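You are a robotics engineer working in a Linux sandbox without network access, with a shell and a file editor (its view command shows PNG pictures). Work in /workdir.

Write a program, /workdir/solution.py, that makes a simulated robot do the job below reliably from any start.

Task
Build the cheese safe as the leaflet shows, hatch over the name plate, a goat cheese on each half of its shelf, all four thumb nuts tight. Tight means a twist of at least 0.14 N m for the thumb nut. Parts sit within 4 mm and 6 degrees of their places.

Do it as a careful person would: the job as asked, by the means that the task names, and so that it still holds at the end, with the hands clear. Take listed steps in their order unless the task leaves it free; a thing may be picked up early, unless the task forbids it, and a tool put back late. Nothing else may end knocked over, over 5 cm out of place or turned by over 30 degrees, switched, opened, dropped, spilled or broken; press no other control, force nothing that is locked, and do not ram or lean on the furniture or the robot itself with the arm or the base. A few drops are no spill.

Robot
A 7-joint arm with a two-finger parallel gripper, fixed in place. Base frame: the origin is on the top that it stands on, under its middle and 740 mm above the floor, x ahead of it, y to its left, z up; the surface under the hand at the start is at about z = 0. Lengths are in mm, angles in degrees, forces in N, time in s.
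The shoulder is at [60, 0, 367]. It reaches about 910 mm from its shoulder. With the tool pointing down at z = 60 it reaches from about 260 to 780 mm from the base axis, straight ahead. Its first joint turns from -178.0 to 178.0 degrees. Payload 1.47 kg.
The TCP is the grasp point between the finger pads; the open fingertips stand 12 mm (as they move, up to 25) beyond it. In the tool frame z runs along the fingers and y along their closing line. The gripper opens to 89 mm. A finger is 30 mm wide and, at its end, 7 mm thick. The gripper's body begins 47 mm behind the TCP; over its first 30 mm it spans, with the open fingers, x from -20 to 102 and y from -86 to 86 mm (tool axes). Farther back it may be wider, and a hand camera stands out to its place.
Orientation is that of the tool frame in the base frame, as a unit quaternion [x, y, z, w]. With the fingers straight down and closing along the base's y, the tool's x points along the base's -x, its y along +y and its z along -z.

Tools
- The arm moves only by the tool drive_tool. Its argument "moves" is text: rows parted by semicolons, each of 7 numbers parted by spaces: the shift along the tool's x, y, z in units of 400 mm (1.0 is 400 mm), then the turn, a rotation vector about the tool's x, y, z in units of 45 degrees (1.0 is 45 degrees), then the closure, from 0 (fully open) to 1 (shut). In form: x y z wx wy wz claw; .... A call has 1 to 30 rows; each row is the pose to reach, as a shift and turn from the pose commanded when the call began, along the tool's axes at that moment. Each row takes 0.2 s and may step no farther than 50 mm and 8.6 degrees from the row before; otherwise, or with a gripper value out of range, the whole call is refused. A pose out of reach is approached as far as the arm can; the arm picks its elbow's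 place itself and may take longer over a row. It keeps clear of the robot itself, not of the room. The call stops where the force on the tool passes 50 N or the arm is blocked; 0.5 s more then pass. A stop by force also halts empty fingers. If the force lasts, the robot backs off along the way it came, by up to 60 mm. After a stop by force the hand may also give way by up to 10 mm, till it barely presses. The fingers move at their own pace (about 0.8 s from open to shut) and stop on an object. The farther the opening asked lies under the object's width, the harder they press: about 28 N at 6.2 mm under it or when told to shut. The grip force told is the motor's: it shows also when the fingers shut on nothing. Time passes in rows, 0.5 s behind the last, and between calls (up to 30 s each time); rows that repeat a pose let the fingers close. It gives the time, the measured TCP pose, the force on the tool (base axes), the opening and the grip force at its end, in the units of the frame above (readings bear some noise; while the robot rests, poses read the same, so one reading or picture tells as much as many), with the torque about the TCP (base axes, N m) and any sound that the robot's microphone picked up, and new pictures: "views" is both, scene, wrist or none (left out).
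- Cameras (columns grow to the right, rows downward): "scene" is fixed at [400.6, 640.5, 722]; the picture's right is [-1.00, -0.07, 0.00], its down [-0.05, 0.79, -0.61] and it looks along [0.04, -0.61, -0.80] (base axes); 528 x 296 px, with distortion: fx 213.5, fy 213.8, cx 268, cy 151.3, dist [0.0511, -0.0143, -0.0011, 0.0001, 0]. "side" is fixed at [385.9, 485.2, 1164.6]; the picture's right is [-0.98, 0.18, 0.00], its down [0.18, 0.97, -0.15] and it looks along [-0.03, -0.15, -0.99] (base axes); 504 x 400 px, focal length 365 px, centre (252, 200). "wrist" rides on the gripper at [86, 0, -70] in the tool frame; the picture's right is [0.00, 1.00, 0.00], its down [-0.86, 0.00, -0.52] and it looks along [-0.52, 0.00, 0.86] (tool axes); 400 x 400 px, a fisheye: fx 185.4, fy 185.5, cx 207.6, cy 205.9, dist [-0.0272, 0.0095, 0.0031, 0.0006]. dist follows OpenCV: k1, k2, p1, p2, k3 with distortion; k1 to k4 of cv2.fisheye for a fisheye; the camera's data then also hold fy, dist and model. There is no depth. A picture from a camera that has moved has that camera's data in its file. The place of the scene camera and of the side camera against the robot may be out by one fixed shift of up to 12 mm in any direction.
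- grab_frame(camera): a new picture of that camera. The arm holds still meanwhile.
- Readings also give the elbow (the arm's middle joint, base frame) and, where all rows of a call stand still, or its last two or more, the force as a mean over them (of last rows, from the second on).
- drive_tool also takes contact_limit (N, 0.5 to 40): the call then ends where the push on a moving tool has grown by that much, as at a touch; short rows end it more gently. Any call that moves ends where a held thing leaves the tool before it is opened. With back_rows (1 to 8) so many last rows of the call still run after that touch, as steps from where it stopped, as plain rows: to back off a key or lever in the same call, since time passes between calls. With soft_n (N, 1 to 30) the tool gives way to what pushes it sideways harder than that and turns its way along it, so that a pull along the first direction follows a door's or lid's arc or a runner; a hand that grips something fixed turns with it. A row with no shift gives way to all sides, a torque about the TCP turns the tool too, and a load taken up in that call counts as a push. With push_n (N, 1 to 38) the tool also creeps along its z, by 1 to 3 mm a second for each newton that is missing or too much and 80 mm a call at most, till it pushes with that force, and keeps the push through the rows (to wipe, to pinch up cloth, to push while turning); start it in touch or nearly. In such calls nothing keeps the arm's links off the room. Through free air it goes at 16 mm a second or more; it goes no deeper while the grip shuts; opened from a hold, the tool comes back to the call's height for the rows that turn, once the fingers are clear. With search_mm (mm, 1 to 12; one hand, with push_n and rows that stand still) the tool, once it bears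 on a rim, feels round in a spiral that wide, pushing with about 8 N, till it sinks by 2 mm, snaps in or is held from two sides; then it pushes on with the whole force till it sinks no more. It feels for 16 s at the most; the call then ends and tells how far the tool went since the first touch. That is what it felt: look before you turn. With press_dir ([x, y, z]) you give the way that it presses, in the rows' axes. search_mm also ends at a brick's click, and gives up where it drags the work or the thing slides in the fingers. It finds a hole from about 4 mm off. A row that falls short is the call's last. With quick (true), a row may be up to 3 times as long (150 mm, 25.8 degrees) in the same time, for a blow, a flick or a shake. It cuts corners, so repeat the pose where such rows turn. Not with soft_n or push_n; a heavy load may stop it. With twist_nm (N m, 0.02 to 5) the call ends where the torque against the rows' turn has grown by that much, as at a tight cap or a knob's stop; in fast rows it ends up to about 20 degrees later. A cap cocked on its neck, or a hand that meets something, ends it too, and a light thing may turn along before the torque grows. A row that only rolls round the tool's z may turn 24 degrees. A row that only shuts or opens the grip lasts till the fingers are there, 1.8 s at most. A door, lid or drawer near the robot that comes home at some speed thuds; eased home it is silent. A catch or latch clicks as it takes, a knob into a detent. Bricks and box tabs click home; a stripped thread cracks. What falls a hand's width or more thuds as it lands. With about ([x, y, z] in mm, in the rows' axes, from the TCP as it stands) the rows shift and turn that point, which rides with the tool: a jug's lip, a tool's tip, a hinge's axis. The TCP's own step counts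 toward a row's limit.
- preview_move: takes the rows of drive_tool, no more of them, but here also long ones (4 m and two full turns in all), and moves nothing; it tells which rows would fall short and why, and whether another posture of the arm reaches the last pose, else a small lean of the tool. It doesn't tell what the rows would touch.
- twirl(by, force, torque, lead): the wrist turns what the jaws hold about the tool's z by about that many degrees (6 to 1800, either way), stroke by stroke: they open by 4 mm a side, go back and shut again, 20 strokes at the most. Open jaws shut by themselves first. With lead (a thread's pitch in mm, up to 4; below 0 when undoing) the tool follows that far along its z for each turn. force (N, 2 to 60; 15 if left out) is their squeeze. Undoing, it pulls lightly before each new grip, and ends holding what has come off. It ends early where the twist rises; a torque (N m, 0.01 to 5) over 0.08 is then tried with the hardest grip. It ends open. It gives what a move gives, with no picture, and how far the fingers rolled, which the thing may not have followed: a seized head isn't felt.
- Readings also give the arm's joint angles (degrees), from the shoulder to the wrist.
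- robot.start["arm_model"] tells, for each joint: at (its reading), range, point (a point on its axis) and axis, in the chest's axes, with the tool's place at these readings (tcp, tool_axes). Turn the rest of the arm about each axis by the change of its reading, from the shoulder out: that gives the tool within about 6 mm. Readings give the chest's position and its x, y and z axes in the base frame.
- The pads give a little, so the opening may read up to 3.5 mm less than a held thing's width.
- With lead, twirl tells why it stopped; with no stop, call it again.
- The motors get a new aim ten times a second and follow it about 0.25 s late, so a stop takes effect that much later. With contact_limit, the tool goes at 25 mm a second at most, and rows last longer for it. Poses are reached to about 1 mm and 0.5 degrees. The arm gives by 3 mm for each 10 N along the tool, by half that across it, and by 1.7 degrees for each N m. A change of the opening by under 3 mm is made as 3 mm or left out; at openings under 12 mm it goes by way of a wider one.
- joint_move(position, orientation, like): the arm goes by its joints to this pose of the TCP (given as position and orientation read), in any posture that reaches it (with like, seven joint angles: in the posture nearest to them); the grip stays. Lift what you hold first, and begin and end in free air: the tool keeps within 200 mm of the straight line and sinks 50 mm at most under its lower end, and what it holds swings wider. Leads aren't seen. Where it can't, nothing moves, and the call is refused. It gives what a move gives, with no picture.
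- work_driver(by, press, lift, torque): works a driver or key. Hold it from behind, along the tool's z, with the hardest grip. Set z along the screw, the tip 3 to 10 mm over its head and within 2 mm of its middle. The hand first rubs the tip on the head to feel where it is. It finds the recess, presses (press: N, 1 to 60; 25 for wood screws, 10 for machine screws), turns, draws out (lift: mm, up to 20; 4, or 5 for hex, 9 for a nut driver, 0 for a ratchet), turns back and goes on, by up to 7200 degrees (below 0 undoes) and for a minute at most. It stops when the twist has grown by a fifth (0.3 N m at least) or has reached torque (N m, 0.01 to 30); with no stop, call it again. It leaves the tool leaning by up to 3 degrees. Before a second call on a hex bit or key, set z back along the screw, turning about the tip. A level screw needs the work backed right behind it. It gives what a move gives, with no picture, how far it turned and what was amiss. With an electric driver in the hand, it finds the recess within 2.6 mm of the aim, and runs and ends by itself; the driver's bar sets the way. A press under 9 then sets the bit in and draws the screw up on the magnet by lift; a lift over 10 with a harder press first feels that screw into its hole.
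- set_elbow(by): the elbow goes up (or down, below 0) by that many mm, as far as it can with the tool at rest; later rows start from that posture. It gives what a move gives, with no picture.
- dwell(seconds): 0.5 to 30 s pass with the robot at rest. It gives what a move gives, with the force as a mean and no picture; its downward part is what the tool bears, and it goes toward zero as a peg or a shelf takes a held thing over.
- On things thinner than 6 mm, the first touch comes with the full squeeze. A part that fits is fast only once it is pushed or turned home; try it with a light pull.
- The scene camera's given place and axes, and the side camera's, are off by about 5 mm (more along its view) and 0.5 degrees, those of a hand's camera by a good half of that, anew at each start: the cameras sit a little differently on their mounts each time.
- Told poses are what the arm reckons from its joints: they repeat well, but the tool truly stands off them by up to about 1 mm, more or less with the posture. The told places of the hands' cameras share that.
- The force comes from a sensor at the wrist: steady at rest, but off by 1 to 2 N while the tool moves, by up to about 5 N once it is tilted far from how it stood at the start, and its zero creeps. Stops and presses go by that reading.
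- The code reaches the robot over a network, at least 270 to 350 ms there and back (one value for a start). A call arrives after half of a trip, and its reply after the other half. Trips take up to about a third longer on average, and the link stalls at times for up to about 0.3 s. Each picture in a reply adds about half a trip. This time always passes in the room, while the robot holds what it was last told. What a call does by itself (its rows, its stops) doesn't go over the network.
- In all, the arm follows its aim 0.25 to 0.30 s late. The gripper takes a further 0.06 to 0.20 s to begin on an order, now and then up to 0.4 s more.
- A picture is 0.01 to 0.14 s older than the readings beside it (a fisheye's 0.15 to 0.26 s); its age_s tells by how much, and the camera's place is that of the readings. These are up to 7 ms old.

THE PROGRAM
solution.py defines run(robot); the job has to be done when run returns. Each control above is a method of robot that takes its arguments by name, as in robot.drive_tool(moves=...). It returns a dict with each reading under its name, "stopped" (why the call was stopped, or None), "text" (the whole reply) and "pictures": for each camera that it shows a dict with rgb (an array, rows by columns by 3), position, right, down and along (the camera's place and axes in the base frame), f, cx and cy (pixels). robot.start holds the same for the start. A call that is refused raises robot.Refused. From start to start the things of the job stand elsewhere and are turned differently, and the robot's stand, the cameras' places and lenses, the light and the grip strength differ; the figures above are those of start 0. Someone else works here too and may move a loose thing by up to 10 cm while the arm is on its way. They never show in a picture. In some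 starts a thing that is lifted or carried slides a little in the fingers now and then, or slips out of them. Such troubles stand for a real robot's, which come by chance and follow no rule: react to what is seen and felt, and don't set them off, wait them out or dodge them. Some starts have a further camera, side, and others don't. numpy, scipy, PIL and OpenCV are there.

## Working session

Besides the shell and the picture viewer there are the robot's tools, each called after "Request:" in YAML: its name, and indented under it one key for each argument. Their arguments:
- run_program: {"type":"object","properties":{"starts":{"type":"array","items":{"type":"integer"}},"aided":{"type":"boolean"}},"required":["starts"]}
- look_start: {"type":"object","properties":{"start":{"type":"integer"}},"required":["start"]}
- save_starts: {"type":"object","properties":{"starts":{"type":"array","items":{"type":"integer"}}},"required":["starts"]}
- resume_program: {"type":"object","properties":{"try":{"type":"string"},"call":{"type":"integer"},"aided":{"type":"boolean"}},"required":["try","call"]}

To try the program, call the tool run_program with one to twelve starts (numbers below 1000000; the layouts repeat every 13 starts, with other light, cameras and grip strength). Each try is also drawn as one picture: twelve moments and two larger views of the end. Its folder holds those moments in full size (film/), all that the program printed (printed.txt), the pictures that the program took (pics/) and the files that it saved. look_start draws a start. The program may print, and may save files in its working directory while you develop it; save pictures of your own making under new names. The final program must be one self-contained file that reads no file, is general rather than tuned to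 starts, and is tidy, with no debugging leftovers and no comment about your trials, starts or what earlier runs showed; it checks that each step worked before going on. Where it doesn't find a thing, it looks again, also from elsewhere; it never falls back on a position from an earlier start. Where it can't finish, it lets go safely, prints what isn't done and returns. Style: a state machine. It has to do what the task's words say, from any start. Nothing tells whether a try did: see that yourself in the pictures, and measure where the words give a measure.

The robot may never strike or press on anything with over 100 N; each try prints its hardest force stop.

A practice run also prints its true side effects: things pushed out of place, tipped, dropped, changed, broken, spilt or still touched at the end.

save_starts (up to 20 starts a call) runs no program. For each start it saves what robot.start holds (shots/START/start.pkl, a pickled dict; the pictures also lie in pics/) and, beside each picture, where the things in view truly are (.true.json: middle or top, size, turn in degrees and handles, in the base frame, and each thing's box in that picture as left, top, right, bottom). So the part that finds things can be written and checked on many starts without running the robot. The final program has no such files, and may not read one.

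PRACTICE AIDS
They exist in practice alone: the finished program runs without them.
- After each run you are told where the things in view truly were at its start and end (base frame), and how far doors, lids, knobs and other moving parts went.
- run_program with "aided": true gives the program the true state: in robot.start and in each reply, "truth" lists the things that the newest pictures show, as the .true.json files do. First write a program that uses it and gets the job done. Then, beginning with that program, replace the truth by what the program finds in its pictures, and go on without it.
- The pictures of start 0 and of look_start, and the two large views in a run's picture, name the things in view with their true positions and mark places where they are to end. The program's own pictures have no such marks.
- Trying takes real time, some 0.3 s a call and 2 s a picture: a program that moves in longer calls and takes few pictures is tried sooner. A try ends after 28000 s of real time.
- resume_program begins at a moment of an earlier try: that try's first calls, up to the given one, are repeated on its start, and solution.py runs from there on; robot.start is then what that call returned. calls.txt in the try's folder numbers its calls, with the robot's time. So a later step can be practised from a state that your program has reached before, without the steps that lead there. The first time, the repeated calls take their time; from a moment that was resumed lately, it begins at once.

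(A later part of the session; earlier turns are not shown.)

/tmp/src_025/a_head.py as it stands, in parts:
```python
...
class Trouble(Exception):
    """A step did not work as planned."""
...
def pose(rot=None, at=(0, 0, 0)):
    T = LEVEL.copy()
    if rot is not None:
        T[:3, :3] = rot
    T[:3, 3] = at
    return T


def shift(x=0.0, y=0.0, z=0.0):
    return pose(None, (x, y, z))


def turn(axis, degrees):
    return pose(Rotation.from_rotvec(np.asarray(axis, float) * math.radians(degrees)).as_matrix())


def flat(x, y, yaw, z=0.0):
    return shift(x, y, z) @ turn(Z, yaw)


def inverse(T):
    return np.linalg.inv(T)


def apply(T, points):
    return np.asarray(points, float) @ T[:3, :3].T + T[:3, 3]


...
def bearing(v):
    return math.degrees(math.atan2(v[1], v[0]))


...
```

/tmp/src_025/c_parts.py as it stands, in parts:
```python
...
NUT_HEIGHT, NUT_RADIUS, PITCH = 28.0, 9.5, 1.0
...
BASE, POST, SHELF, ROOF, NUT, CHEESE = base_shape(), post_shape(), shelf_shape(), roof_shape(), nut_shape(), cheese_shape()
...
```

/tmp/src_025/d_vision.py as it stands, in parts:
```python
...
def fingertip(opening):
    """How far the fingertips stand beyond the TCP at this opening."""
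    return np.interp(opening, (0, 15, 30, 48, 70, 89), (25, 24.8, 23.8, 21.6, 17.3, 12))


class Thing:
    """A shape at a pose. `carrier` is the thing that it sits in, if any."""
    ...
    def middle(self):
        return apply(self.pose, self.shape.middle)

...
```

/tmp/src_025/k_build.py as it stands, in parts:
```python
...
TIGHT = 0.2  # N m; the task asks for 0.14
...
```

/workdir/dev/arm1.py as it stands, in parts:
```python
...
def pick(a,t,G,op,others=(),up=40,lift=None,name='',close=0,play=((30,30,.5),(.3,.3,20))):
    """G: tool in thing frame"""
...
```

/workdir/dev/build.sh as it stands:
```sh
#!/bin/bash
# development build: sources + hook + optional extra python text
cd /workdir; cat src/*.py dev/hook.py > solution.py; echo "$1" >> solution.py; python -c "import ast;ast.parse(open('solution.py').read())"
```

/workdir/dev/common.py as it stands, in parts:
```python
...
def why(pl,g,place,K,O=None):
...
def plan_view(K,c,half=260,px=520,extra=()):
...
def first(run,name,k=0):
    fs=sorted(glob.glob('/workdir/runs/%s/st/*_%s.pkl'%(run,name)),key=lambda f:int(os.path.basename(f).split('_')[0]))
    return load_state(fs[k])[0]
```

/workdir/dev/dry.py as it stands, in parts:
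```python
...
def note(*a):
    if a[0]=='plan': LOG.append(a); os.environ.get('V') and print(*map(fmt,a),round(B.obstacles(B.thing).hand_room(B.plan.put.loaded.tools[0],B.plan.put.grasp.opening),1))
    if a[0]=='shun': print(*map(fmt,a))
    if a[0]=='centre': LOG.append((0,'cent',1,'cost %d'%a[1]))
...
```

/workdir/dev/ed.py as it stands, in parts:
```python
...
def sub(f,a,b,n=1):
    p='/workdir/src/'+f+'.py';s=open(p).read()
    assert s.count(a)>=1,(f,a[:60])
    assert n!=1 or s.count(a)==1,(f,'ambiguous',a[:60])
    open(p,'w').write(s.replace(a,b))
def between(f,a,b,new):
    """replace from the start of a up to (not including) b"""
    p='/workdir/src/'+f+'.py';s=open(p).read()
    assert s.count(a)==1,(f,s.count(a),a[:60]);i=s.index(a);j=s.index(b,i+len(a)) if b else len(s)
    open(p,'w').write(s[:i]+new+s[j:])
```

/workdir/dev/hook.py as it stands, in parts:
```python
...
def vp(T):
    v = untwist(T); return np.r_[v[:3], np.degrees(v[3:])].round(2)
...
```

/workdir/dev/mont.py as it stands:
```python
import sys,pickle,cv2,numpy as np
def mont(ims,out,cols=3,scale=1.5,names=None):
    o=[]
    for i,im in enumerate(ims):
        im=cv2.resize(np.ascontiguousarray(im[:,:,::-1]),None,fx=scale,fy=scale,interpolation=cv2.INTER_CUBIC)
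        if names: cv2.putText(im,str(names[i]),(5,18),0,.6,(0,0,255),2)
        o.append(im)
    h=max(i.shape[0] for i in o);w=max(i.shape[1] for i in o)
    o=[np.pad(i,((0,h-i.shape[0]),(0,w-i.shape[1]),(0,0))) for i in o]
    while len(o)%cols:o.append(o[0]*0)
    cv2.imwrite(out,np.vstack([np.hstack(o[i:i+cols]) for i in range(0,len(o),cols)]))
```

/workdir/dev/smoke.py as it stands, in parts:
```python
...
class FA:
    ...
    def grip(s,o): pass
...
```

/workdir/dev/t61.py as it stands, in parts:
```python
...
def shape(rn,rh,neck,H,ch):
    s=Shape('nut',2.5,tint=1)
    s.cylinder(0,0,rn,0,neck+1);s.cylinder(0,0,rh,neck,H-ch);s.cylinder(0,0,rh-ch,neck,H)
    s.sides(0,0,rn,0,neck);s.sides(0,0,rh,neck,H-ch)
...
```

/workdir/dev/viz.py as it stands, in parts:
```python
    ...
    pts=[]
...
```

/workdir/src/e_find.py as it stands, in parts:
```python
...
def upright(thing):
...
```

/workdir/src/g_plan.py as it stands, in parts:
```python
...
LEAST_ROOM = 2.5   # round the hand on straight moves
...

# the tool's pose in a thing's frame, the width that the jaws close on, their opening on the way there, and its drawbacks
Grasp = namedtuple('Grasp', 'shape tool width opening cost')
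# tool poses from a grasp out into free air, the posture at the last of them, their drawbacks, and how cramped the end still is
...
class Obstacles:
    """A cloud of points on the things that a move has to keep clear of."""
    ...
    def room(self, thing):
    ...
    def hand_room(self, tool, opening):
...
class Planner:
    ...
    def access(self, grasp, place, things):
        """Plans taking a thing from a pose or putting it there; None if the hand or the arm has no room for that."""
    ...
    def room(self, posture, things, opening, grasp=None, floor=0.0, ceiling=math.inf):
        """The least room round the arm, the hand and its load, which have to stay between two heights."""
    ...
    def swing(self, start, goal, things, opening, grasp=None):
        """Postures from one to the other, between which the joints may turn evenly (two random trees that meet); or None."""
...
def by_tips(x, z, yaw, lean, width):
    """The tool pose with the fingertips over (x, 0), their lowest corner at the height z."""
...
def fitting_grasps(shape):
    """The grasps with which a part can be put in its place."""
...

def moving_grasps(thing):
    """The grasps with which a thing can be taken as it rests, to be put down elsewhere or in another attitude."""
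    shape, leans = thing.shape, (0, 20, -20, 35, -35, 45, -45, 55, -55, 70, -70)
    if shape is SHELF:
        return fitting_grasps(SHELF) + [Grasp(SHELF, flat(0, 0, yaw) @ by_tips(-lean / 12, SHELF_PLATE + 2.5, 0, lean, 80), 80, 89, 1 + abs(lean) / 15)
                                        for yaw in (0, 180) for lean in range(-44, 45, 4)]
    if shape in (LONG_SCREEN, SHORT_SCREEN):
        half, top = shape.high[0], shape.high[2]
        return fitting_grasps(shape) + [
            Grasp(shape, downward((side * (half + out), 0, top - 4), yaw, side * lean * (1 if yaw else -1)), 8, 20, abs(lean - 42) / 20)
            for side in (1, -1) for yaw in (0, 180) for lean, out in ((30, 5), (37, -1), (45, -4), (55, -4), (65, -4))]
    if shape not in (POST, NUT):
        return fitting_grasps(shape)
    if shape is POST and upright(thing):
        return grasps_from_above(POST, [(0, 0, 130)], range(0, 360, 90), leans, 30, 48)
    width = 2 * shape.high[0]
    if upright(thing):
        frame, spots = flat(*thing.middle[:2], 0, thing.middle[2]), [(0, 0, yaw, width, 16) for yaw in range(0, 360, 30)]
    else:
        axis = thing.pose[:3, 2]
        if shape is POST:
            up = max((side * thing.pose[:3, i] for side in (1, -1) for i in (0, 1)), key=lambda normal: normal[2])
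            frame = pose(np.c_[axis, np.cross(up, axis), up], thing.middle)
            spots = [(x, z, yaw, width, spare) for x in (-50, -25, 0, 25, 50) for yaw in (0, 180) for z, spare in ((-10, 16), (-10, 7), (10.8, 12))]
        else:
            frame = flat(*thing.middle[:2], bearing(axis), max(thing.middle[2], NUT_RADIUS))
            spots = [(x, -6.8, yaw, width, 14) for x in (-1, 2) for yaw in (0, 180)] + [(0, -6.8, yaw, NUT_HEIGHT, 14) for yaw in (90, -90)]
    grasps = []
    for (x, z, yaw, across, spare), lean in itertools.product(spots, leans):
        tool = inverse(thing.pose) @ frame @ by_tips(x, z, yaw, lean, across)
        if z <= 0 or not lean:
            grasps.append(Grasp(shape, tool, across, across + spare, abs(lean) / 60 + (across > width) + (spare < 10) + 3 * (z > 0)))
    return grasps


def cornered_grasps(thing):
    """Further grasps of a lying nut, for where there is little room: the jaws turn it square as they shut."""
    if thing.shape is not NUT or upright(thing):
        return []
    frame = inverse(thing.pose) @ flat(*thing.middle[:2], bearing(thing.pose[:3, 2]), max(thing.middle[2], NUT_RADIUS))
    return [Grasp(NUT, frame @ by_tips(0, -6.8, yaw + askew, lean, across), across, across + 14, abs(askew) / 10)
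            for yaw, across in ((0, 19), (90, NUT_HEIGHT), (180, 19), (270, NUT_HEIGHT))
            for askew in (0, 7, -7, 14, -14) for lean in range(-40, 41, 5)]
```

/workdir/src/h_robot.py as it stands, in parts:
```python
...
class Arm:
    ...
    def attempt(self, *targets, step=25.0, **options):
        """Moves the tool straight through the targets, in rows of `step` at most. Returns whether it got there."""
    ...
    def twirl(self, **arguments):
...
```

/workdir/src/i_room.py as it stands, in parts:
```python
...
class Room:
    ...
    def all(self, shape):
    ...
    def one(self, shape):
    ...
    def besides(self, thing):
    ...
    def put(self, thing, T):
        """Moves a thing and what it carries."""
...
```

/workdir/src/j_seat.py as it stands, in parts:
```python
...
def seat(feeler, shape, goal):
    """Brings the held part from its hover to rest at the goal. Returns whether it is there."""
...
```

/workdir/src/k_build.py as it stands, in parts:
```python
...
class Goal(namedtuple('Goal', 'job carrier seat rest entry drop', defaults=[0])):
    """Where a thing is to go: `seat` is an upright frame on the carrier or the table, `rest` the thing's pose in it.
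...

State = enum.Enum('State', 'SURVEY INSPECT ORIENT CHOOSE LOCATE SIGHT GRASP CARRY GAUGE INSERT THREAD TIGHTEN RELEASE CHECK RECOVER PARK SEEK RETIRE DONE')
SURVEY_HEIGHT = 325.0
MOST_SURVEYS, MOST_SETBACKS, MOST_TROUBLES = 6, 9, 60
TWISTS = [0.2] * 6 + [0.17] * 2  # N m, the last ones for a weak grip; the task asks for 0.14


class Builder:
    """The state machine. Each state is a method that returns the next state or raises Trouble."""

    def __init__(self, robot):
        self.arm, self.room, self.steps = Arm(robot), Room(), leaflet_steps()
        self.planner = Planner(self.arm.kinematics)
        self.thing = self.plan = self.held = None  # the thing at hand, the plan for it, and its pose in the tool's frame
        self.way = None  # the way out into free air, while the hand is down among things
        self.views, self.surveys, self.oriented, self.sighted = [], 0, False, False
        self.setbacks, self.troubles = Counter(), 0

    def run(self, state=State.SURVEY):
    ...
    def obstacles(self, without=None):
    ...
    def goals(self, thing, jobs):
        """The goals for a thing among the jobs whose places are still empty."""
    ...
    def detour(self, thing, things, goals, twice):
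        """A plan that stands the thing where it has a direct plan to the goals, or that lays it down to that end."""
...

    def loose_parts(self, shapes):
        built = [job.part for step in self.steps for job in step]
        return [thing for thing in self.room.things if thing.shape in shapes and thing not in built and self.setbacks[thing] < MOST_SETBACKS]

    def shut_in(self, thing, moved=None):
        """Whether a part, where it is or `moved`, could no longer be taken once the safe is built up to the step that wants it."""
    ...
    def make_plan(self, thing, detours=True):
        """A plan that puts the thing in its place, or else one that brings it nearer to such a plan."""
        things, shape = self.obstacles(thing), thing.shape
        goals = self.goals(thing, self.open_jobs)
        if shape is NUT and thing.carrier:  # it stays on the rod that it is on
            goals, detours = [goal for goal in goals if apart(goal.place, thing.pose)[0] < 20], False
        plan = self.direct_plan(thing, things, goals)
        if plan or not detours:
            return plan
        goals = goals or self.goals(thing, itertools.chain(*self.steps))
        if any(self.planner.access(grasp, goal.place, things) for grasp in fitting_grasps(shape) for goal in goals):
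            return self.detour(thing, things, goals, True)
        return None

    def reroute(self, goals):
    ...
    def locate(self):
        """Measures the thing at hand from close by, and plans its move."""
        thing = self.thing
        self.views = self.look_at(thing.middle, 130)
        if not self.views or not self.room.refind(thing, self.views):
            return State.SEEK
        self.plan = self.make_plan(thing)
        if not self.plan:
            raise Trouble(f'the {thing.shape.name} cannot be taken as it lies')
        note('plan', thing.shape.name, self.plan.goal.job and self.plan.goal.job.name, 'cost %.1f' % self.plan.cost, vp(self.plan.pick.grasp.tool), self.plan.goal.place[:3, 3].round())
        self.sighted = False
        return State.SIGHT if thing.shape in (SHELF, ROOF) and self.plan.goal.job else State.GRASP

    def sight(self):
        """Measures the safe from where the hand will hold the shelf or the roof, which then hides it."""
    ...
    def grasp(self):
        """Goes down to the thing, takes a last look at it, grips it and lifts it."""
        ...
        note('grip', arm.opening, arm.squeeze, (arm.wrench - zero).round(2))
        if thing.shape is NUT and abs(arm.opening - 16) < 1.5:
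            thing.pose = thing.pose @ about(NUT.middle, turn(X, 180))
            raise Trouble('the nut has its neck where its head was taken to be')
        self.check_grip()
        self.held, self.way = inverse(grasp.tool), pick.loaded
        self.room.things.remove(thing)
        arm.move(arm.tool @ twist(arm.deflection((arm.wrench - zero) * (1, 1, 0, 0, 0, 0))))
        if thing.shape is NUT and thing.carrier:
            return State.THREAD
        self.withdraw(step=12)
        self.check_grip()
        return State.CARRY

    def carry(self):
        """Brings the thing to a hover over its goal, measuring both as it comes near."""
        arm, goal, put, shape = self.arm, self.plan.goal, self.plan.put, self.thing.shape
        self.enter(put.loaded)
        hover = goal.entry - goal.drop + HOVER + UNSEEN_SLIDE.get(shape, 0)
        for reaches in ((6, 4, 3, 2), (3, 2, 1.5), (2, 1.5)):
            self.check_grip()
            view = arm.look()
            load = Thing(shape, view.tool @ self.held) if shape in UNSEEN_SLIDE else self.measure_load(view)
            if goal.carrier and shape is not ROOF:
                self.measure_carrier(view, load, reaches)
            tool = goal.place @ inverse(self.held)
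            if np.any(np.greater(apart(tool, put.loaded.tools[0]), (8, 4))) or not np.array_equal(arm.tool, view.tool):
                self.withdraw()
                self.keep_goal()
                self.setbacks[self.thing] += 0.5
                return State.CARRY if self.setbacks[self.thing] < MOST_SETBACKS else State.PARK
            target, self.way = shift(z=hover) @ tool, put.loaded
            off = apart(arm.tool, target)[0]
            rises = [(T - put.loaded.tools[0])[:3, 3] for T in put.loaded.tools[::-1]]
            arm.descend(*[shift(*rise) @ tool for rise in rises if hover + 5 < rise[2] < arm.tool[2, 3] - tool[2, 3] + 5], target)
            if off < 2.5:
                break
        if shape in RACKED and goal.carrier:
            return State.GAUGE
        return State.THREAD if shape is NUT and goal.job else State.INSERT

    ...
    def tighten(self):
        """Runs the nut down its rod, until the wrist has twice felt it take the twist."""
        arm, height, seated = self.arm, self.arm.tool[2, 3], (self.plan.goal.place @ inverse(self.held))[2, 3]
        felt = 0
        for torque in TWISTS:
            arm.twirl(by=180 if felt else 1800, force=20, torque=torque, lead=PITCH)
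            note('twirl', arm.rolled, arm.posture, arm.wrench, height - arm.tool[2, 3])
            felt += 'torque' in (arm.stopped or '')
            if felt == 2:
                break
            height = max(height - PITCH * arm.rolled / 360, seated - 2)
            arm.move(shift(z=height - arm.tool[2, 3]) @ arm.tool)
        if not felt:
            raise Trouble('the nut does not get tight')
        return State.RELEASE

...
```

```bash
cd /workdir; cat > dev/t85.py <<'E'
exec(open('/workdir/dev/common.py').read())
b=first('029_start79','CHOOSE')
pl=b.planner
th=min(b.room.all(POST),key=lambda t:math.dist(t.middle,(240,54,15)));print(th.pose.round(2))
base=b.room.one(BASE)
for name,extra in (('now',[]),('later',[Thing(j.shape,base.pose@j.seat) for j in b.steps[0]])):
    O=Obstacles(b.room.besides(th)+extra)
    for g in moving_grasps(th):
        a=pl.access(g,th.pose,O)
        if a:
            T=th.pose@g.tool
            print(name,T[:3,3].round(),T[:3,2].round(2),'op',g.opening,'gc %.1f ac %.1f cr %.1f %.1f'%(g.cost,a.cost,a.loaded.cramped,a.empty.cramped),a.loaded.posture.round(),a.loaded.tools[-1][:3,3].round())
print(b.shut_in(th))
E
OMP_NUM_THREADS=1 python dev/t85.py; grep -v '^[A-Z]* call' runs/029_start79/trace.txt | cut -c1-150 | grep -E 'plan|shun|refused|astray|^[a-z]' | head -12
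```

```text
[[  0.    -0.74   0.68 190.66]
 [ -0.     0.68   0.74   0.52]
 [ -1.    -0.    -0.    15.51]
 [  0.     0.     0.     1.  ]]
now [223.  36.  50.] [ 0. -0. -1.] op 42.0 gc 3.0 ac 8.4 cr 3.9 1.6 [  36.    7.  -29.  160. -165.  -14.  125.] [223.  36.  90.]
now [223.  36.  50.] [ 0. -0. -1.] op 42.0 gc 3.0 ac 8.3 cr 3.9 2.5 [-10.   7.  28. 160. 165. -14. -14.] [223.  36.  90.]
later [223.  36.  50.] [ 0. -0. -1.] op 42.0 gc 3.0 ac 8.5 cr 4.0 3.7 [  36.    7.  -29.  160. -165.  -14.  125.] [223.  36.  90.]
later [223.  36.  50.] [ 0. -0. -1.] op 42.0 gc 3.0 ac 8.3 cr 3.9 3.6 [-10.   7.  28. 160. 165. -14. -14.] [223.  36.  90.]
False
  [138] plan post front right post cost 1.3 (0 0 135 0 180 0) (397 -30 20)
  [194] plan post None cost 13.4 (-34.6 -0 47.5 0 90 -0) (120 460 145)
  [195] shun (40.3 -15.7 -0.5 170.8 -24 40.7 -29.7) (3 6 19 161 164 -13 -11) False
grasp: the arm cannot swing to where it is wanted
  [202] plan post None cost 3.5 (0 -17.67 55.64 -83.74 -83.74 -58.63) (40 440 0)
  [238] plan post back right post cost 1.8 (0 0 135 180 0 0) (306 53 20)
  [290] plan post None cost 3.0 (-0 13.8 122.5 69.28 -69.28 69.28) (-20 440 0)
  [325] plan post front left post cost 2.7 (0 0 135 0 180 0) (276 -163 20)
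no part of this step can be taken
  [450] plan post None cost 13.9 (0 -34.6 47.5 -69.28 69.28 69.28) (100 440 145)
  [465] shun (-7.9 7 27.9 160.5 163.9 -13.8 -11.8) (86 61 47 71 -77 152 151) False
carry: the arm cannot swing to where it is wanted
```

```bash
cd /workdir; grep -nE '^(DECK|ROD_X|POST_HEIGHT|SOCKET|LONG|NUT_|ROOF_TOP|ROD_TOP|RACK|SCREEN|BASE)' src/c_parts.py; grep -n -A14 'def base_shape' src/c_parts.py; grep -n -A6 'def fingertip' src/*.py; cat > dev/t85.py <<'E'
exec(open('/workdir/dev/common.py').read())
b=first('029_start79','CHOOSE')
pl=b.planner
thing=th=min(b.room.all(POST),key=lambda t:math.dist(t.middle,(240,54,15)))
base=b.room.one(BASE);print((inverse(base.pose)@th.pose).round(2))
K=b.room.besides(th)
O=Obstacles(K)
axis=thing.pose[:3,2]
up = max((side * thing.pose[:3, i] for side in (1, -1) for i in (0, 1)), key=lambda normal: normal[2])
frame = pose(np.c_[axis, np.cross(up, axis), up], thing.middle)
for x in (-75,-62,0,12,25,50,62,70,76,80):
  for z,spare in ((-10,7),(0,7),(10.8,12)):
    out=[]
    for yaw in (0,180):
      for lean in (-70,-55,-45,-35,-20,0,20,35,45,55,70):
        g=Grasp(POST,inverse(thing.pose)@frame@by_tips(x,z,yaw,lean,30),30,30+spare,0)
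        a=pl.access(g,th.pose,O)
        out.append('%.1f'%a.cost if a else why(pl,g,th.pose,K,O)[:4])
    print(x,z,' '.join(out))
E
OMP_NUM_THREADS=1 python dev/t85.py
```

```text
1:ROD_X, ROD_Y, ROD_TOP = 90.0, 62.0, 184.0
2:SOCKET_FLOOR, DECK = 20.0, 25.0
3:POST_HEIGHT, SCREEN_HEIGHT, HATCH_HEIGHT, SHELF_PLATE, ROOF_PLATE = 145.0, 66.0, 174.0, 8.0, 10.0
4:ROOF_TOP = SOCKET_FLOOR + POST_HEIGHT + ROOF_PLATE
5:NUT_HEIGHT, NUT_RADIUS, PITCH = 28.0, 9.5, 1.0
6:LONG, SHORT, THICK = 78.6, 50.6, 3.9
8:RACK_SLOTS, TRAY_SOCKETS = np.arange(-120.0, 121, 40), (-96.0, -32.0, 32.0, 96.0)
152:BASE, POST, SHELF, ROOF, NUT, CHEESE = base_shape(), post_shape(), shelf_shape(), roof_shape(), nut_shape(), cheese_shape()
153:LONG_SCREEN, SHORT_SCREEN = panel_shape('long screen', LONG, SCREEN_HEIGHT), panel_shape('short screen', SHORT, SCREEN_HEIGHT)
155:RACKED = [SHORT_SCREEN] * 4 + [LONG_SCREEN] * 2 + [HATCH]
158:RACK, FULL_RACK = rack_shape(False), rack_shape(True)
12:def base_shape():
13-    s, half = Shape('base', 6), 15.8
14-    s.box(-114, 114, -86, 86, 4, SOCKET_FLOOR)
15-    s.box(half - ROD_X, ROD_X - half, -86, 86, 4, DECK)
16-    s.box(-114, 114, half - ROD_Y, ROD_Y - half, 4, DECK)
17-    s.prism(rectangle(-114, 114, -86, 86), 4, DECK)
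18-    for side in (1, -1):
19-        s.box(side * 114, side * (ROD_X + half), -86, 86, 4, DECK)
20-        s.box(-114, 114, side * 86, side * (ROD_Y + half), 4, DECK)
21-    for a, b in CORNERS:
22-        x, y = a * ROD_X, b * ROD_Y
23-        s.loop(rectangle(x - half, x + half, y - half, y + half), DECK)
24-        s.loop(rectangle(x - half, x + half, y - half, y + half), SOCKET_FLOOR)
25-        s.cylinder(x, y, 2.75, SOCKET_FLOOR, ROD_TOP)
26-        s.sides(x, y, 2.75, 40, 160, 12)
src/d_vision.py:142:def fingertip(opening):
src/d_vision.py-143-    """How far the fingertips stand beyond the TCP at this opening."""
src/d_vision.py-144-    return np.interp(opening, (0, 15, 30, 48, 70, 89), (25, 24.8, 23.8, 21.6, 17.3, 12))
src/d_vision.py-145-
src/d_vision.py-146-
src/d_vision.py-147-class Thing:
src/d_vision.py-148-    """A shape at a pose. `carrier` is the thing that it sits in, if any."""
[[  0.     0.     1.   -26.32]
 [ -0.     1.    -0.   111.54]
 [ -1.    -0.     0.    15.58]
 [  0.     0.     0.     1.  ]]
-75 -10 tabl tabl tabl base base base stan stan stan stan stan tabl tabl tabl stan stan stan base base base base base
-75 0 tabl tabl base base base stan stan stan stan stan stan tabl tabl stan stan stan stan base base base base base
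-75 10.8 tabl tabl base base 8.2 stan stan stan stan stan stan tabl tabl stan stan stan stan 5.5 base base base base
-62 -10 tabl tabl tabl base base base stan stan stan stan stan tabl tabl tabl stan stan stan base base base base base
-62 0 tabl tabl base base base nut stan stan stan stan stan tabl tabl stan stan stan stan base base base base base
-62 10.8 tabl tabl base base 7.9 stan stan stan stan stan stan tabl tabl stan stan stan stan 4.9 base base base base
0 -10 tabl tabl tabl base base base base stan stan stan stan tabl tabl tabl stan stan base base base base tray shor
0 0 tabl tabl rack base base base base stan stan stan stan tabl tabl stan stan stan base base base base base shor
0 10.8 tabl tabl rack base base load arm stan stan stan stan tabl tabl stan stan stan load base base base base shor
12 -10 tabl tabl tabl base base base base base stan stan stan tabl tabl tabl base base base base base tray tray shor
12 0 tabl tabl rack base base base base base stan stan stan tabl tabl stan stan base base base base base shor shor
12 10.8 tabl tabl rack base base base load back stan stan stan tabl tabl stan stan stan base base base base shor shor
25 -10 tabl tabl tabl rack base tray base base base stan stan tabl tabl tabl base base tray base base base shor shor
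25 0 tabl tabl rack base base base base base stan stan stan tabl tabl stan base base base base base base shor shor
25 10.8 tabl tabl rack shor base base load arm stan stan stan tabl tabl stan stan load base base base 2.5 shor shor
50 -10 tabl tabl tabl rack tray base base base base stan stan tabl tabl tabl base base base tray tray base shor shor
50 0 tabl tabl rack shor base base base base base stan stan tabl tabl base base base base base base shor shor shor
50 10.8 tabl tabl rack shor shor base base arm arm stan stan tabl tabl arm arm base base base 4.4 3.5 shor shor
62 -10 tabl tabl tabl rack shor tray base tray tray stan stan tabl tabl tabl tray base tray base base shor shor shor
62 0 tabl tabl rack shor shor base base base base stan stan tabl tabl base base base base base base shor shor shor
62 10.8 tabl tabl rack shor shor base base base arm arm stan tabl tabl self base base base 4.1 2.0 3.4 shor shor
70 -10 tabl tabl tabl rack shor tray base base base base base tabl tabl tabl base base tray base base shor shor shor
70 0 tabl tabl rack shor shor base base base base base stan tabl tabl base base base base 5.1 2.9 shor shor shor
70 10.8 tabl tabl rack shor shor base base base arm arm stan tabl tabl self base base base 3.8 2.0 3.2 shor shor
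76 -10 tabl tabl tabl rack shor base base base base base tray tabl tabl tabl base base base base base shor shor shor
76 0 tabl tabl rack shor shor base base base base base stan tabl tabl base base base base 4.6 2.0 shor shor shor
76 10.8 tabl tabl rack shor shor base base base base arm stan tabl tabl base base base base 3.5 2.0 2.8 shor shor
80 -10 tabl tabl tabl rack shor base base base tray tray tray tabl tabl tabl base base base base shor shor shor shor
80 0 tabl tabl rack shor shor base base base base base stan tabl tabl base base base base 4.1 2.6 shor shor shor
80 10.8 tabl tabl rack shor shor base base base base arm stan tabl tabl base base base base 3.0 2.0 shor shor shor
```

```bash
cd /workdir; cat > /tmp/e.py <<'E'
exec(open('/workdir/dev/ed.py').read())
sub('g_plan',"""# the tool's pose in a thing's frame, the width that the jaws close on, their opening on the way there, and its drawbacks
Grasp = namedtuple('Grasp', 'shape tool width opening cost')""",
"""# the tool's pose in a thing's frame, the width that the jaws close on, their opening on the way there, its drawbacks,
# and whether it is firm enough to lift the thing
Grasp = namedtuple('Grasp', 'shape tool width opening cost firm', defaults=[True])""")
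between('g_plan',"    width = 2 * shape.high[0]\n    if upright(thing):","def cornered_grasps",'''    width = 2 * shape.high[0]
    if upright(thing):
        spots = [(0, 0, yaw, width, 16) for yaw in range(0, 360, 30)]
    elif shape is POST:
        spots = [(x, -10, yaw, width, spare) for x in (-50, -25, 0, 25, 50) for yaw in (0, 180) for spare in (16, 7)]
    else:
        spots = [(x, -6.8, yaw, width, 14) for x in (-1, 2) for yaw in (0, 180)] + [(0, -6.8, yaw, NUT_HEIGHT, 14) for yaw in (90, -90)]
    frame = resting_frame(thing)
    return [Grasp(shape, frame @ by_tips(x, z, yaw, lean, across), across, across + spare, abs(lean) / 60 + (across > width) + (spare < 10))
            for (x, z, yaw, across, spare), lean in itertools.product(spots, leans)]


def dragging_grasps(thing):
    """Grasps of a lying post that need less room, by as much of its sides as the fingertips can get."""
    frame, grasps = resting_frame(thing), []
    sides = np.array(list(itertools.product(np.arange(-72, 73), [0], np.arange(-14.5, 15))))
    for x, z, lean in itertools.product((0, 25, -25, 50, -50, 62, -62, 70, -70, 76, -76), (-5, 0, 5, 10.8), (0, 20, -20, 35, -35, 45, -45)):
        across, _, along = apply(inverse(by_tips(x, z, 0, lean, 30)), sides).T
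        area = np.sum((np.abs(across) < 15) & (along < fingertip(30)))
        if area > 30:
            grasps += [Grasp(POST, frame @ by_tips(x, z, yaw, sign * lean, 30), 30, 37, 150 / area, False) for yaw, sign in ((0, 1), (180, -1))]
    return grasps


''')
sub('g_plan',"def moving_grasps(thing):",'''def resting_frame(thing):
    """A frame at the middle of a post or a nut, in its own axes: z is up, and x along it if it lies."""
    axis = thing.pose[:3, 2]
    if upright(thing):
        frame = flat(*thing.middle[:2], 0, thing.middle[2])
    elif thing.shape is POST:
        up = max((side * thing.pose[:3, i] for side in (1, -1) for i in (0, 1)), key=lambda normal: normal[2])
        frame = pose(np.c_[axis, np.cross(up, axis), up], thing.middle)
    else:
        frame = flat(*thing.middle[:2], bearing(axis), max(thing.middle[2], NUT_RADIUS))
    return inverse(thing.pose) @ frame


def moving_grasps(thing):''')
sub('g_plan',"""    frame = inverse(thing.pose) @ flat(*thing.middle[:2], bearing(thing.pose[:3, 2]), max(thing.middle[2], NUT_RADIUS))
""","""    frame = resting_frame(thing)
""")
sub('k_build',"LOCATE SIGHT GRASP CARRY","LOCATE SIGHT GRASP DRAG CARRY")
sub('k_build',"    def loose_parts(self, shapes):",'''    def drag_plan(self, thing, things, goals):
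        """A plan that slides a lying post away from what leaves the fingers no room for a firm grip."""
        def handy(goal):
            plan = self.detour(Thing(POST, goal.place), things, goals, False)
            return plan and plan.pick.cost < 5

        grasps = [grasp for grasp in dragging_grasps(thing) if self.planner.access(grasp, thing.pose, things)]
        least = min(things.room(thing), 4)
        for distance, yaw in itertools.product((14, 24, 34), range(0, 360, 45)) if grasps else ():
            along = apply(turn(Z, bearing(thing.pose[:3, 2]) + yaw), distance * X)
            goal = Goal(None, None, shift(*along), thing.pose, 0)
            if all(things.room(Thing(POST, shift(*share * along) @ thing.pose)) >= least for share in (0.5, 1)) and handy(goal):
                plan = self.planner.carry(thing, grasps, [goal], things, 0)
                if plan:
                    return plan
        return None

    def loose_parts(self, shapes):''')
sub('k_build',"""        if any(self.planner.access(grasp, goal.place, things) for grasp in fitting_grasps(shape) for goal in goals):
            return self.detour(thing, things, goals, True)
        return None
""","""        if not any(self.planner.access(grasp, goal.place, things) for grasp in fitting_grasps(shape) for goal in goals):
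            return None
        plan = self.detour(thing, things, goals, True)
        return self.drag_plan(thing, things, goals) if not plan and shape is POST and not upright(thing) else plan
""")
sub('k_build',"""        if thing.shape is NUT and thing.carrier:
            return State.THREAD
""","""        if not grasp.firm:
            return State.DRAG
        if thing.shape is NUT and thing.carrier:
            return State.THREAD
""")
sub('k_build',"    def carry(self):",'''    def drag(self):
        """Slides the thing over the table as far as it goes easily. It is measured anew before it is taken."""
        self.arm.attempt(self.plan.goal.seat @ self.arm.tool, step=3, contact_limit=6)
        return State.RELEASE

    def carry(self):''')
E
python /tmp/e.py; cat dev/ed.py; grep -n -A5 'def downward' src/*.py; cat > dev/t85.py <<'E'
exec(open('/workdir/dev/common.py').read())
b=first('029_start79','CHOOSE')
pl=b.planner
th=min(b.room.all(POST),key=lambda t:math.dist(t.middle,(240,54,15)))
t0=time.time();print(b.shut_in(th));p=b.make_plan(th);print(time.time()-t0)
if p:
    g=p.pick.grasp;T=th.pose@g.tool;print(p.cost,g.cost,g.firm,T[:3,3],T[:3,2],p.goal.seat[:3,3],p.pick.empty.posture,vp(inverse(resting_frame(th))@g.tool))
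    th.pose=p.goal.place
    print(b.shut_in(th));p=b.make_plan(th);g=p.pick.grasp;T=th.pose@g.tool;print(p.cost,p.pick.cost,g.cost,g.firm,g.opening,T[:3,3],T[:3,2],p.goal.seat[:3,3],p.pick.loaded.posture,p.pick.loaded.cramped)
E
OMP_NUM_THREADS=1 python dev/t85.py
```

```text
import sys
def sub(f,a,b,n=1):
    p='/workdir/src/'+f+'.py';s=open(p).read()
    assert s.count(a)>=1,(f,a[:60])
    assert n!=1 or s.count(a)==1,(f,'ambiguous',a[:60])
    open(p,'w').write(s.replace(a,b))
def between(f,a,b,new):
    """replace from the start of a up to (not including) b"""
    p='/workdir/src/'+f+'.py';s=open(p).read()
    assert s.count(a)==1,(f,s.count(a),a[:60]);i=s.index(a);j=s.index(b,i+len(a)) if b else len(s)
    open(p,'w').write(s[:i]+new+s[j:])
src/a_head.py:105:def downward(at, yaw, lean=0.0):
src/a_head.py-106-    """A tool pose with the fingers down, the camera on the side `yaw`, the fingertips swung to that side by `lean`."""
src/a_head.py-107-    return flat(at[0], at[1], yaw, at[2]) @ turn(X, 180) @ turn(Y, lean)
src/a_head.py-108-
src/a_head.py-109-
True
1.5851960182189941
```

```bash
cd /workdir; cat > dev/t86.py <<'E'
exec(open('/workdir/dev/common.py').read())
from collections import Counter
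b=first('029_start79','CHOOSE')
pl=b.planner
th=min(b.room.all(POST),key=lambda t:math.dist(t.middle,(240,54,15)))
K=b.room.besides(th);O=Obstacles(K)
G=dragging_grasps(th);print(len(G),O.room(th))
for g in G:
    a=pl.access(g,th.pose,O)
    if a: print(vp(inverse(resting_frame(th))@g.tool),round(g.cost,1),round(a.cost,1))
for d in (14,24,34):
  for yaw in range(0,360,45):
    along = apply(turn(Z, bearing(th.pose[:3, 2]) + yaw), d * X);m=Thing(POST,shift(*along)@th.pose)
    r=O.room(m)
    if r>3:
        A=[(round(a.cost+g.cost,1)) for g in moving_grasps(m) if (a:=pl.access(g,m.pose,O))]
        print(d,yaw,round(r,1),sorted(A)[:4],Counter(why(pl,g,m.pose,K,O) for g in moving_grasps(m)).most_common(9))
cv2.imwrite('v/a.png',plan_view(K,(240,80),200,640,[th.skin])[:,:,::-1])
E
OMP_NUM_THREADS=1 python dev/t86.py
```

```text
448 1.2552719116210938
[  70.14   -0.     32.67   -0.   -160.     -0.  ] 1.5 5.4
[  75.65   -0.     33.39   -0.   -145.     -0.  ] 2.9 3.1
[  78.14   -0.     27.67   -0.   -160.     -0.  ] 1.2 5.1
[  83.65   -0.     28.39   -0.   -145.     -0.  ] 3.3 2.9
[  78.14   -0.     32.67   -0.   -160.     -0.  ] 3.5 4.2
[  89.65   -0.     23.39   -0.   -145.     -0.  ] 3.2 3.1
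[  84.14   -0.     27.67   -0.   -160.     -0.  ] 2.3 4.6
14 0 9.9 [] [('base', 81), ('table', 60), ('stand', 40), ('tray', 20), ('short', 15), ('rack', 4)]
24 0 9.9 [] [('base', 78), ('table', 60), ('stand', 33), ('tray', 25), ('short', 17), ('rack', 7)]
34 0 5.6 [np.float64(4.3), np.float64(5.3)] [('base', 82), ('table', 60), ('stand', 25), ('short', 22), ('tray', 21), ('rack', 8), ('ok', 2)]
```

View /workdir/v/a.png

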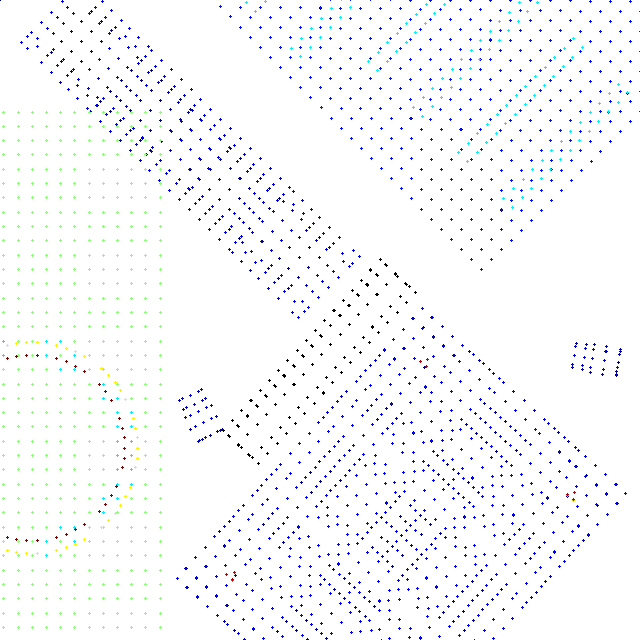

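```bash
cd /workdir; cat > /tmp/e.py <<'E'
exec(open('/workdir/dev/ed.py').read())
sub('g_plan',"for x in (-50, -25, 0, 25, 50) for yaw in (0, 180) for spare in (16, 7)]","for x in (0, 25, -25, 50, -50, 62, -62) for yaw in (0, 180) for spare in (16, 7)]")
sub('g_plan',"""    return [Grasp(shape, frame @ by_tips(x, z, yaw, lean, across), across, across + spare, abs(lean) / 60 + (across > width) + (spare < 10))
            for""","""    return [Grasp(shape, frame @ by_tips(x, z, yaw, lean, across), across, across + spare,
                  abs(lean) / 60 + (across > width) + (spare < 10) + (abs(x) > 50)) for""")
E
python /tmp/e.py; cat > dev/t86.py <<'E'
exec(open('/workdir/dev/common.py').read())
from collections import Counter
b=first('029_start79','CHOOSE')
pl=b.planner
th=min(b.room.all(POST),key=lambda t:math.dist(t.middle,(240,54,15)))
K=b.room.besides(th);O=Obstacles(K);goals=b.goals(th,b.open_jobs)
for d in (14,20,24,28,32,36):
    along = apply(turn(Z, bearing(th.pose[:3, 2])), d * X);m=Thing(POST,shift(*along)@th.pose)
    print(d,round(O.room(m),1),[(vp(inverse(resting_frame(m))@g.tool).round().tolist(),g.opening,round(a.cost,1),round(a.loaded.cramped,1)) for g in moving_grasps(m) if (a:=pl.access(g,m.pose,O))])
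    p=b.detour(m,O,goals,False);print('   ',p and (p.cost,p.pick.cost))
    p=b.detour(m,O,goals,True);print('   ',p and (p.cost,p.pick.cost))
E
OMP_NUM_THREADS=1 python dev/t86.py
```

```text
14 9.9 []
    None
    None
20 9.9 []
    None
    None
24 9.9 [([62.0, 0.0, 14.0, 180.0, 0.0, -0.0], np.float64(46.0), np.float64(4.5), 0.0), ([62.0, 0.0, 14.0, 180.0, 0.0, -0.0], np.float64(37.0), np.float64(4.5), 0.0), ([62.0, -0.0, 14.0, 0.0, 180.0, 0.0], np.float64(46.0), np.float64(4.6), 0.0), ([62.0, -0.0, 14.0, 0.0, 180.0, 0.0], np.float64(37.0), np.float64(4.6), 0.0)]
    (np.float64(8.880792628875476), np.float64(4.5137470308875285))
    (np.float64(6.338206182229243), np.float64(4.5137470308875285))
28 9.9 [([62.0, 0.0, 14.0, 180.0, 0.0, -0.0], np.float64(46.0), np.float64(3.1), 0.0), ([62.0, 0.0, 14.0, 180.0, 0.0, -0.0], np.float64(37.0), np.float64(3.0), 0.0), ([62.0, -0.0, 14.0, 0.0, 180.0, 0.0], np.float64(46.0), np.float64(3.3), 0.0), ([62.0, -0.0, 14.0, 0.0, 180.0, 0.0], np.float64(37.0), np.float64(3.3), 0.0)]
    (np.float64(7.444511433770896), np.float64(3.077465835782952))
    (np.float64(4.901924987124672), np.float64(3.077465835782952))
32 7.6 []
    None
    None
36 3.6 [([50.0, 0.0, 14.0, 180.0, 0.0, -0.0], np.float64(46.0), np.float64(4.5), 0.0), ([50.0, 0.0, 14.0, 180.0, 0.0, -0.0], np.float64(37.0), np.float64(4.5), 0.0), ([50.0, -0.0, 14.0, 0.0, 180.0, 0.0], np.float64(46.0), np.float64(4.6), 0.0), ([50.0, -0.0, 14.0, 0.0, 180.0, 0.0], np.float64(37.0), np.float64(4.6), 0.0)]
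    (np.float64(7.877460204772741), np.float64(4.513746789559159))
    (np.float64(5.649000125672369), np.float64(4.513746789559159))
```

```bash
cd /workdir; cat > /tmp/e.py <<'E'
exec(open('/workdir/dev/ed.py').read())
sub('g_plan',"for x in (0, 25, -25, 50, -50, 62, -62) for yaw in (0, 180) for spare in (16, 7)]","for x in (-50, -25, 0, 25, 50) for yaw in (0, 180) for spare in (16, 7)]")
sub('g_plan',"""    return [Grasp(shape, frame @ by_tips(x, z, yaw, lean, across), across, across + spare,
                  abs(lean) / 60 + (across > width) + (spare < 10) + (abs(x) > 50)) for""","""    return [Grasp(shape, frame @ by_tips(x, z, yaw, lean, across), across, across + spare, abs(lean) / 60 + (across > width) + (spare < 10))
            for""")
between('g_plan',"def cornered_grasps(thing):","    return [Grasp(NUT, frame @ by_tips(0, -6.8, yaw + askew",'''def cornered_grasps(thing):
    """Further grasps of a lying post or nut, for where there is little room. The jaws turn a nut square as they shut."""
    if thing.shape not in (POST, NUT) or upright(thing):
        return []
    frame = resting_frame(thing)
    if thing.shape is POST:
        return [Grasp(POST, frame @ by_tips(x, z, yaw, lean, 30), 30, 38, abs(x) / 60 + (z + 10) / 7)
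                for x in range(-66, 67, 3) for z in (-10, -3) for yaw in (0, 180) for lean in (0, 10, -10, 20, -20)]
''')
sub('k_build',"itertools.product((14, 24, 34), range(0, 360, 45))","itertools.product((14, 22, 30), range(0, 360, 45))")
sub('k_build',"return plan and plan.pick.cost < 5","return plan and plan.pick.cost < 4")
E
python /tmp/e.py; OMP_NUM_THREADS=1 python dev/t85.py; sed -i 's/^    print(d,round(O.room(m),1).*/    print(d)/' dev/t86.py;  OMP_NUM_THREADS=1 python dev/t86.py
```

```text
True
4.983875513076782
14
    (np.float64(8.945073471477393), np.float64(4.78439551924449))
    (np.float64(7.206605908737281), np.float64(4.78439551924449))
20
    (np.float64(8.964312612702418), np.float64(4.513747111332093))
    (np.float64(6.168279385534812), np.float64(3.7960764063664945))
24
    (np.float64(6.7592714343282925), np.float64(3.9311568080617794))
    (np.float64(5.255809646990596), np.float64(3.9311568080617794))
28
    (np.float64(6.797107802689039), np.float64(4.040134150725513))
    (np.float64(5.314811665815508), np.float64(4.040134150725513))
32
    (np.float64(8.782839867107324), np.float64(4.513746870001075))
    (np.float64(5.96347840471124), np.float64(3.3381424803315713))
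36
    (np.float64(7.877460204772741), np.float64(4.513746789559159))
    (np.float64(5.649000125672369), np.float64(4.513746789559159))
```

```bash
cd /workdir; cat > /tmp/e.py <<'E'
exec(open('/workdir/dev/ed.py').read())
between('k_build',"    def drag_plan(self","    def loose_parts",'''    def drag_plan(self, thing, things, goals):
        """A plan that slides a lying post away from what leaves the fingers no room for a firm grip."""
        grasps = [grasp for grasp in dragging_grasps(thing) if self.planner.access(grasp, thing.pose, things)]
        least, options = min(things.room(thing), 4), []
        for yaw in range(0, 360, 45) if grasps else ():
            for distance in range(2, 40, 6):
                goal = Goal(None, None, shift(*apply(turn(Z, bearing(thing.pose[:3, 2]) + yaw), distance * X)), thing.pose, 0)
                moved = Thing(POST, goal.place)
                if things.room(moved) < least - 0.5:
                    break
                plan = distance > 10 and self.planner.carry(thing, grasps, [goal], things, 0)
                then = plan and self.detour(moved, things, goals, False)
                if then:
                    options.append((then.cost + distance / 20, plan))
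                    if then.pick.cost < 2:
                        break
        return min(options, key=lambda option: option[0])[1] if options else None

''')
sub('k_build',"""            raise Trouble(f'the {thing.shape.name} cannot be taken as it lies')
""","""            raise Trouble(f'the {thing.shape.name} cannot be taken as it lies')
        grasp, ends = self.plan.pick.grasp, sorted((self.plan.pick.loaded, self.plan.put.loaded), key=lambda way: way.cramped)
        if grasp.firm and ends[1].cramped > 1.5 and not self.planner.swing(ends[0].posture, ends[1].posture, self.obstacles(thing), grasp.width, grasp):
            self.arm.kinematics.shunned.append(ends[1].posture)
            raise Trouble(f'the arm could not swing the {thing.shape.name} to its place')
""")
between('k_build',"TWISTS = ","\n\n\nclass Builder","TIGHT, LEAST_TIGHT = 0.2, 0.17  # N m, the second for a weak grip; the task asks for 0.14")
between('k_build',"        felt = 0\n        for torque in TWISTS:","            note('twirl'","""        felt = rolled = 0
        for _ in range(24):
            arm.twirl(by=180 if felt else 1800, force=20, torque=TIGHT if rolled < 3200 else LEAST_TIGHT, lead=PITCH)
            rolled += max(arm.rolled, 150)
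""")
sub('k_build',"            if felt == 2:\n","            if felt == 2 or rolled > 5000:\n")
E
python /tmp/e.py; OMP_NUM_THREADS=1 python dev/t85.py; (OMP_NUM_THREADS=1 timeout 570 python dev/dry.py 1 > /tmp/dry1.txt 2>&1 &) ; OMP_NUM_THREADS=1 timeout 500 python dev/dry.py 3; cat /tmp/dry1.txt; tail -1 /tmp/dryA.txt
```

```text
True
5.829085826873779
8.02521295327135 2.9411764705882355 False [290.72 109.77  48.89] [-0.39 -0.42 -0.82] [ 9.46 10.32  0.  ] [ 56.45   9.28 -22.97 137.85  -5.32  67.66 168.74] [  75.65   -0.     33.39   -0.   -145.     -0.  ]
True
7.206605908737281 4.78439551924449 2.1 True 38 [299.17 118.96  40.17] [-0.23 -0.25 -0.94] [ 40. 440.   0.] [ 55.03   3.74 -23.12 147.99  -5.34  47.96 168.51] 1.1496137745683896
3 cpu 157 post1.1 post1.5 post3.2 >post3.0 post4.6 shor2.5 shor6.6 long3.1 shel1.2 chee3.4 chee3.0 shor0.3 shor1.5 >long1.9 long1.4 roof0.5 >nut4.9 nut1.2 cent235 roll335 >nut4.4 nut1.0 cent275 roll330 >nut4.6 nut2.1 cent275 roll335 >nut4.8 nut4.8 cent170 roll115 hatc1.9 LEFT []
7 cpu 127 post3.5 post1.4 >post2.0 post1.5 >post2.5 post1.6 shor2.1 shor2.5 long3.0 >shel4.3 shel1.9 chee2.5 chee2.4 shor0.2 shor0.4 >long1.5 long0.2 roof0.0 >nut4.3 >nut6.2 nut0.9 cent275 roll330 >nut3.8 >nut5.3 nut0.6 cent265 roll330 >nut4.6 nut0.9 cent245 roll330 >nut5.1 nut1.2 cent275 roll330 hatc1.3 LEFT []
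```

```bash
cd /workdir; sed -i 's|then.cost + distance / 20, plan|then.cost + distance / 100, plan|' src/k_build.py; OMP_NUM_THREADS=1 python dev/t85.py; sleep 60; cat /tmp/dry1.txt
```

```text
True
5.631895303726196
8.02521295327135 2.9411764705882355 False [290.72 109.77  48.89] [-0.39 -0.42 -0.82] [ 9.46 10.32  0.  ] [ 56.45   9.28 -22.97 137.85  -5.32  67.66 168.74] [  75.65   -0.     33.39   -0.   -145.     -0.  ]
True
7.206605908737281 4.78439551924449 2.1 True 38 [299.17 118.96  40.17] [-0.23 -0.25 -0.94] [ 40. 440.   0.] [ 55.03   3.74 -23.12 147.99  -5.34  47.96 168.51] 1.1496137745683896
```

```bash
cd /workdir; cat > dev/t86.py <<'E'
exec(open('/workdir/dev/common.py').read())
b=first('029_start79','CHOOSE')
pl=b.planner
th=min(b.room.all(POST),key=lambda t:math.dist(t.middle,(240,54,15)))
K=b.room.besides(th);O=Obstacles(K);goals=b.goals(th,b.open_jobs)
G=[g for g in dragging_grasps(th) if pl.access(g,th.pose,O)]
for d in (14,20,26,32):
    along = apply(turn(Z, bearing(th.pose[:3, 2])), d * X);goal=Goal(None,None,shift(*along),th.pose,0)
    print(d,[why(pl,g,goal.place,K,O) for g in G])
E
OMP_NUM_THREADS=1 python dev/t86.py; cat /tmp/dry1.txt
```

```text
14 ['ok', 'ok', 'ok', 'ok', 'ok', 'short', 'rack']
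20 ['ok', 'ok', 'rack', 'short', 'ok', 'short', 'rack']
26 ['ok', 'ok', 'rack', 'rack', 'rack', 'short', 'rack']
32 ['rack', 'rack', 'rack', 'short', 'rack', 'short', 'rack']
```

```bash
cd /workdir; cat > /tmp/e.py <<'E'
exec(open('/workdir/dev/ed.py').read())
between('k_build',"    def drag_plan(self","    def loose_parts",'''    def drag_plan(self, thing, things, goals):
        """A plan that slides a lying post away from what leaves the fingers no room for a firm grip."""
        grasps = [grasp for grasp in dragging_grasps(thing) if self.planner.access(grasp, thing.pose, things)]
        firm, least, places = cornered_grasps(thing), min(things.room(thing), 4) - 0.5, []
        for yaw in range(0, 360, 45) if grasps else ():
            along = apply(turn(Z, bearing(thing.pose[:3, 2]) + yaw), X)
            steps = (Goal(None, None, shift(*distance * along), thing.pose, 0) for distance in range(2, 40, 6))
            places += list(itertools.takewhile(lambda goal: things.room(Thing(POST, goal.place)) > least, steps))[2:]
        places.sort(key=lambda goal: -sum(things.hand_room(goal.place @ grasp.tool, grasp.opening) > LEAST_ROOM for grasp in firm))
        for goal in places:
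            plan = self.planner.carry(thing, grasps, [goal], things, 0)
            if plan and self.detour(Thing(POST, goal.place), things, goals, False):
                return plan
        return None

''')
E
python /tmp/e.py; OMP_NUM_THREADS=1 python dev/t85.py; cat /tmp/dry1.txt; ps aux | grep dry.py | head -3
```

```text
True
5.3736395835876465
10.02496255079532 2.9411764705882355 False [290.72 109.77  48.89] [-0.39 -0.42 -0.82] [17.57 19.17  0.  ] [ 56.45   9.28 -22.97 137.85  -5.32  67.66 168.74] [  75.65   -0.     33.39   -0.   -145.     -0.  ]
True
6.0626752611137205 3.338178893963633 1.05 True 38 [299.77 119.58  29.3 ] [ 0. -0. -1.] [ 40. 440.   0.] [ 30.8  -36.37  -4.37 162.21  -3.32  54.09 161.75] 0.0
1 cpu 272 >post5.1 >post5.4 >nut6.8 post1.6 post1.7 >post3.8 post2.7 >post3.4 post9.1 shor2.9 shor6.8 long5.9 shel1.9 chee3.8 chee4.2 shor0.7 shor1.8 >long1.5 long1.9 roof1.5 >nut4.3 >nut6.8 nut0.9 cent295 roll335 >nut4.3 >nut6.8 nut1.4 cent295 roll330 >nut4.1 >nut4.1 nut2.0 cent295 roll330 >nut4.3 nut5.5 cent295 roll30 hatc1.4 LEFT []
agent    19314  0.0  0.0   4320  2612 ?        S    00:18   0:00 grep dry.py
```

```bash
cd /workdir; dev/build.sh "def STOP(b,state): return DEV['clock']>5600"; OMP_NUM_THREADS=1 python dev/smoke.py 2>&1 | grep -v '\[0\]' | head -9; cp -r src /tmp/src_030
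```

```text
front left post True 26
lower back screen True 48
shelf True 25
left cheese True 15
upper back screen True 43
roof True 21
True 224 420.0000000000001
hatch True 81
[ 0. -0.  0. -0. -0.  0.] 46
```

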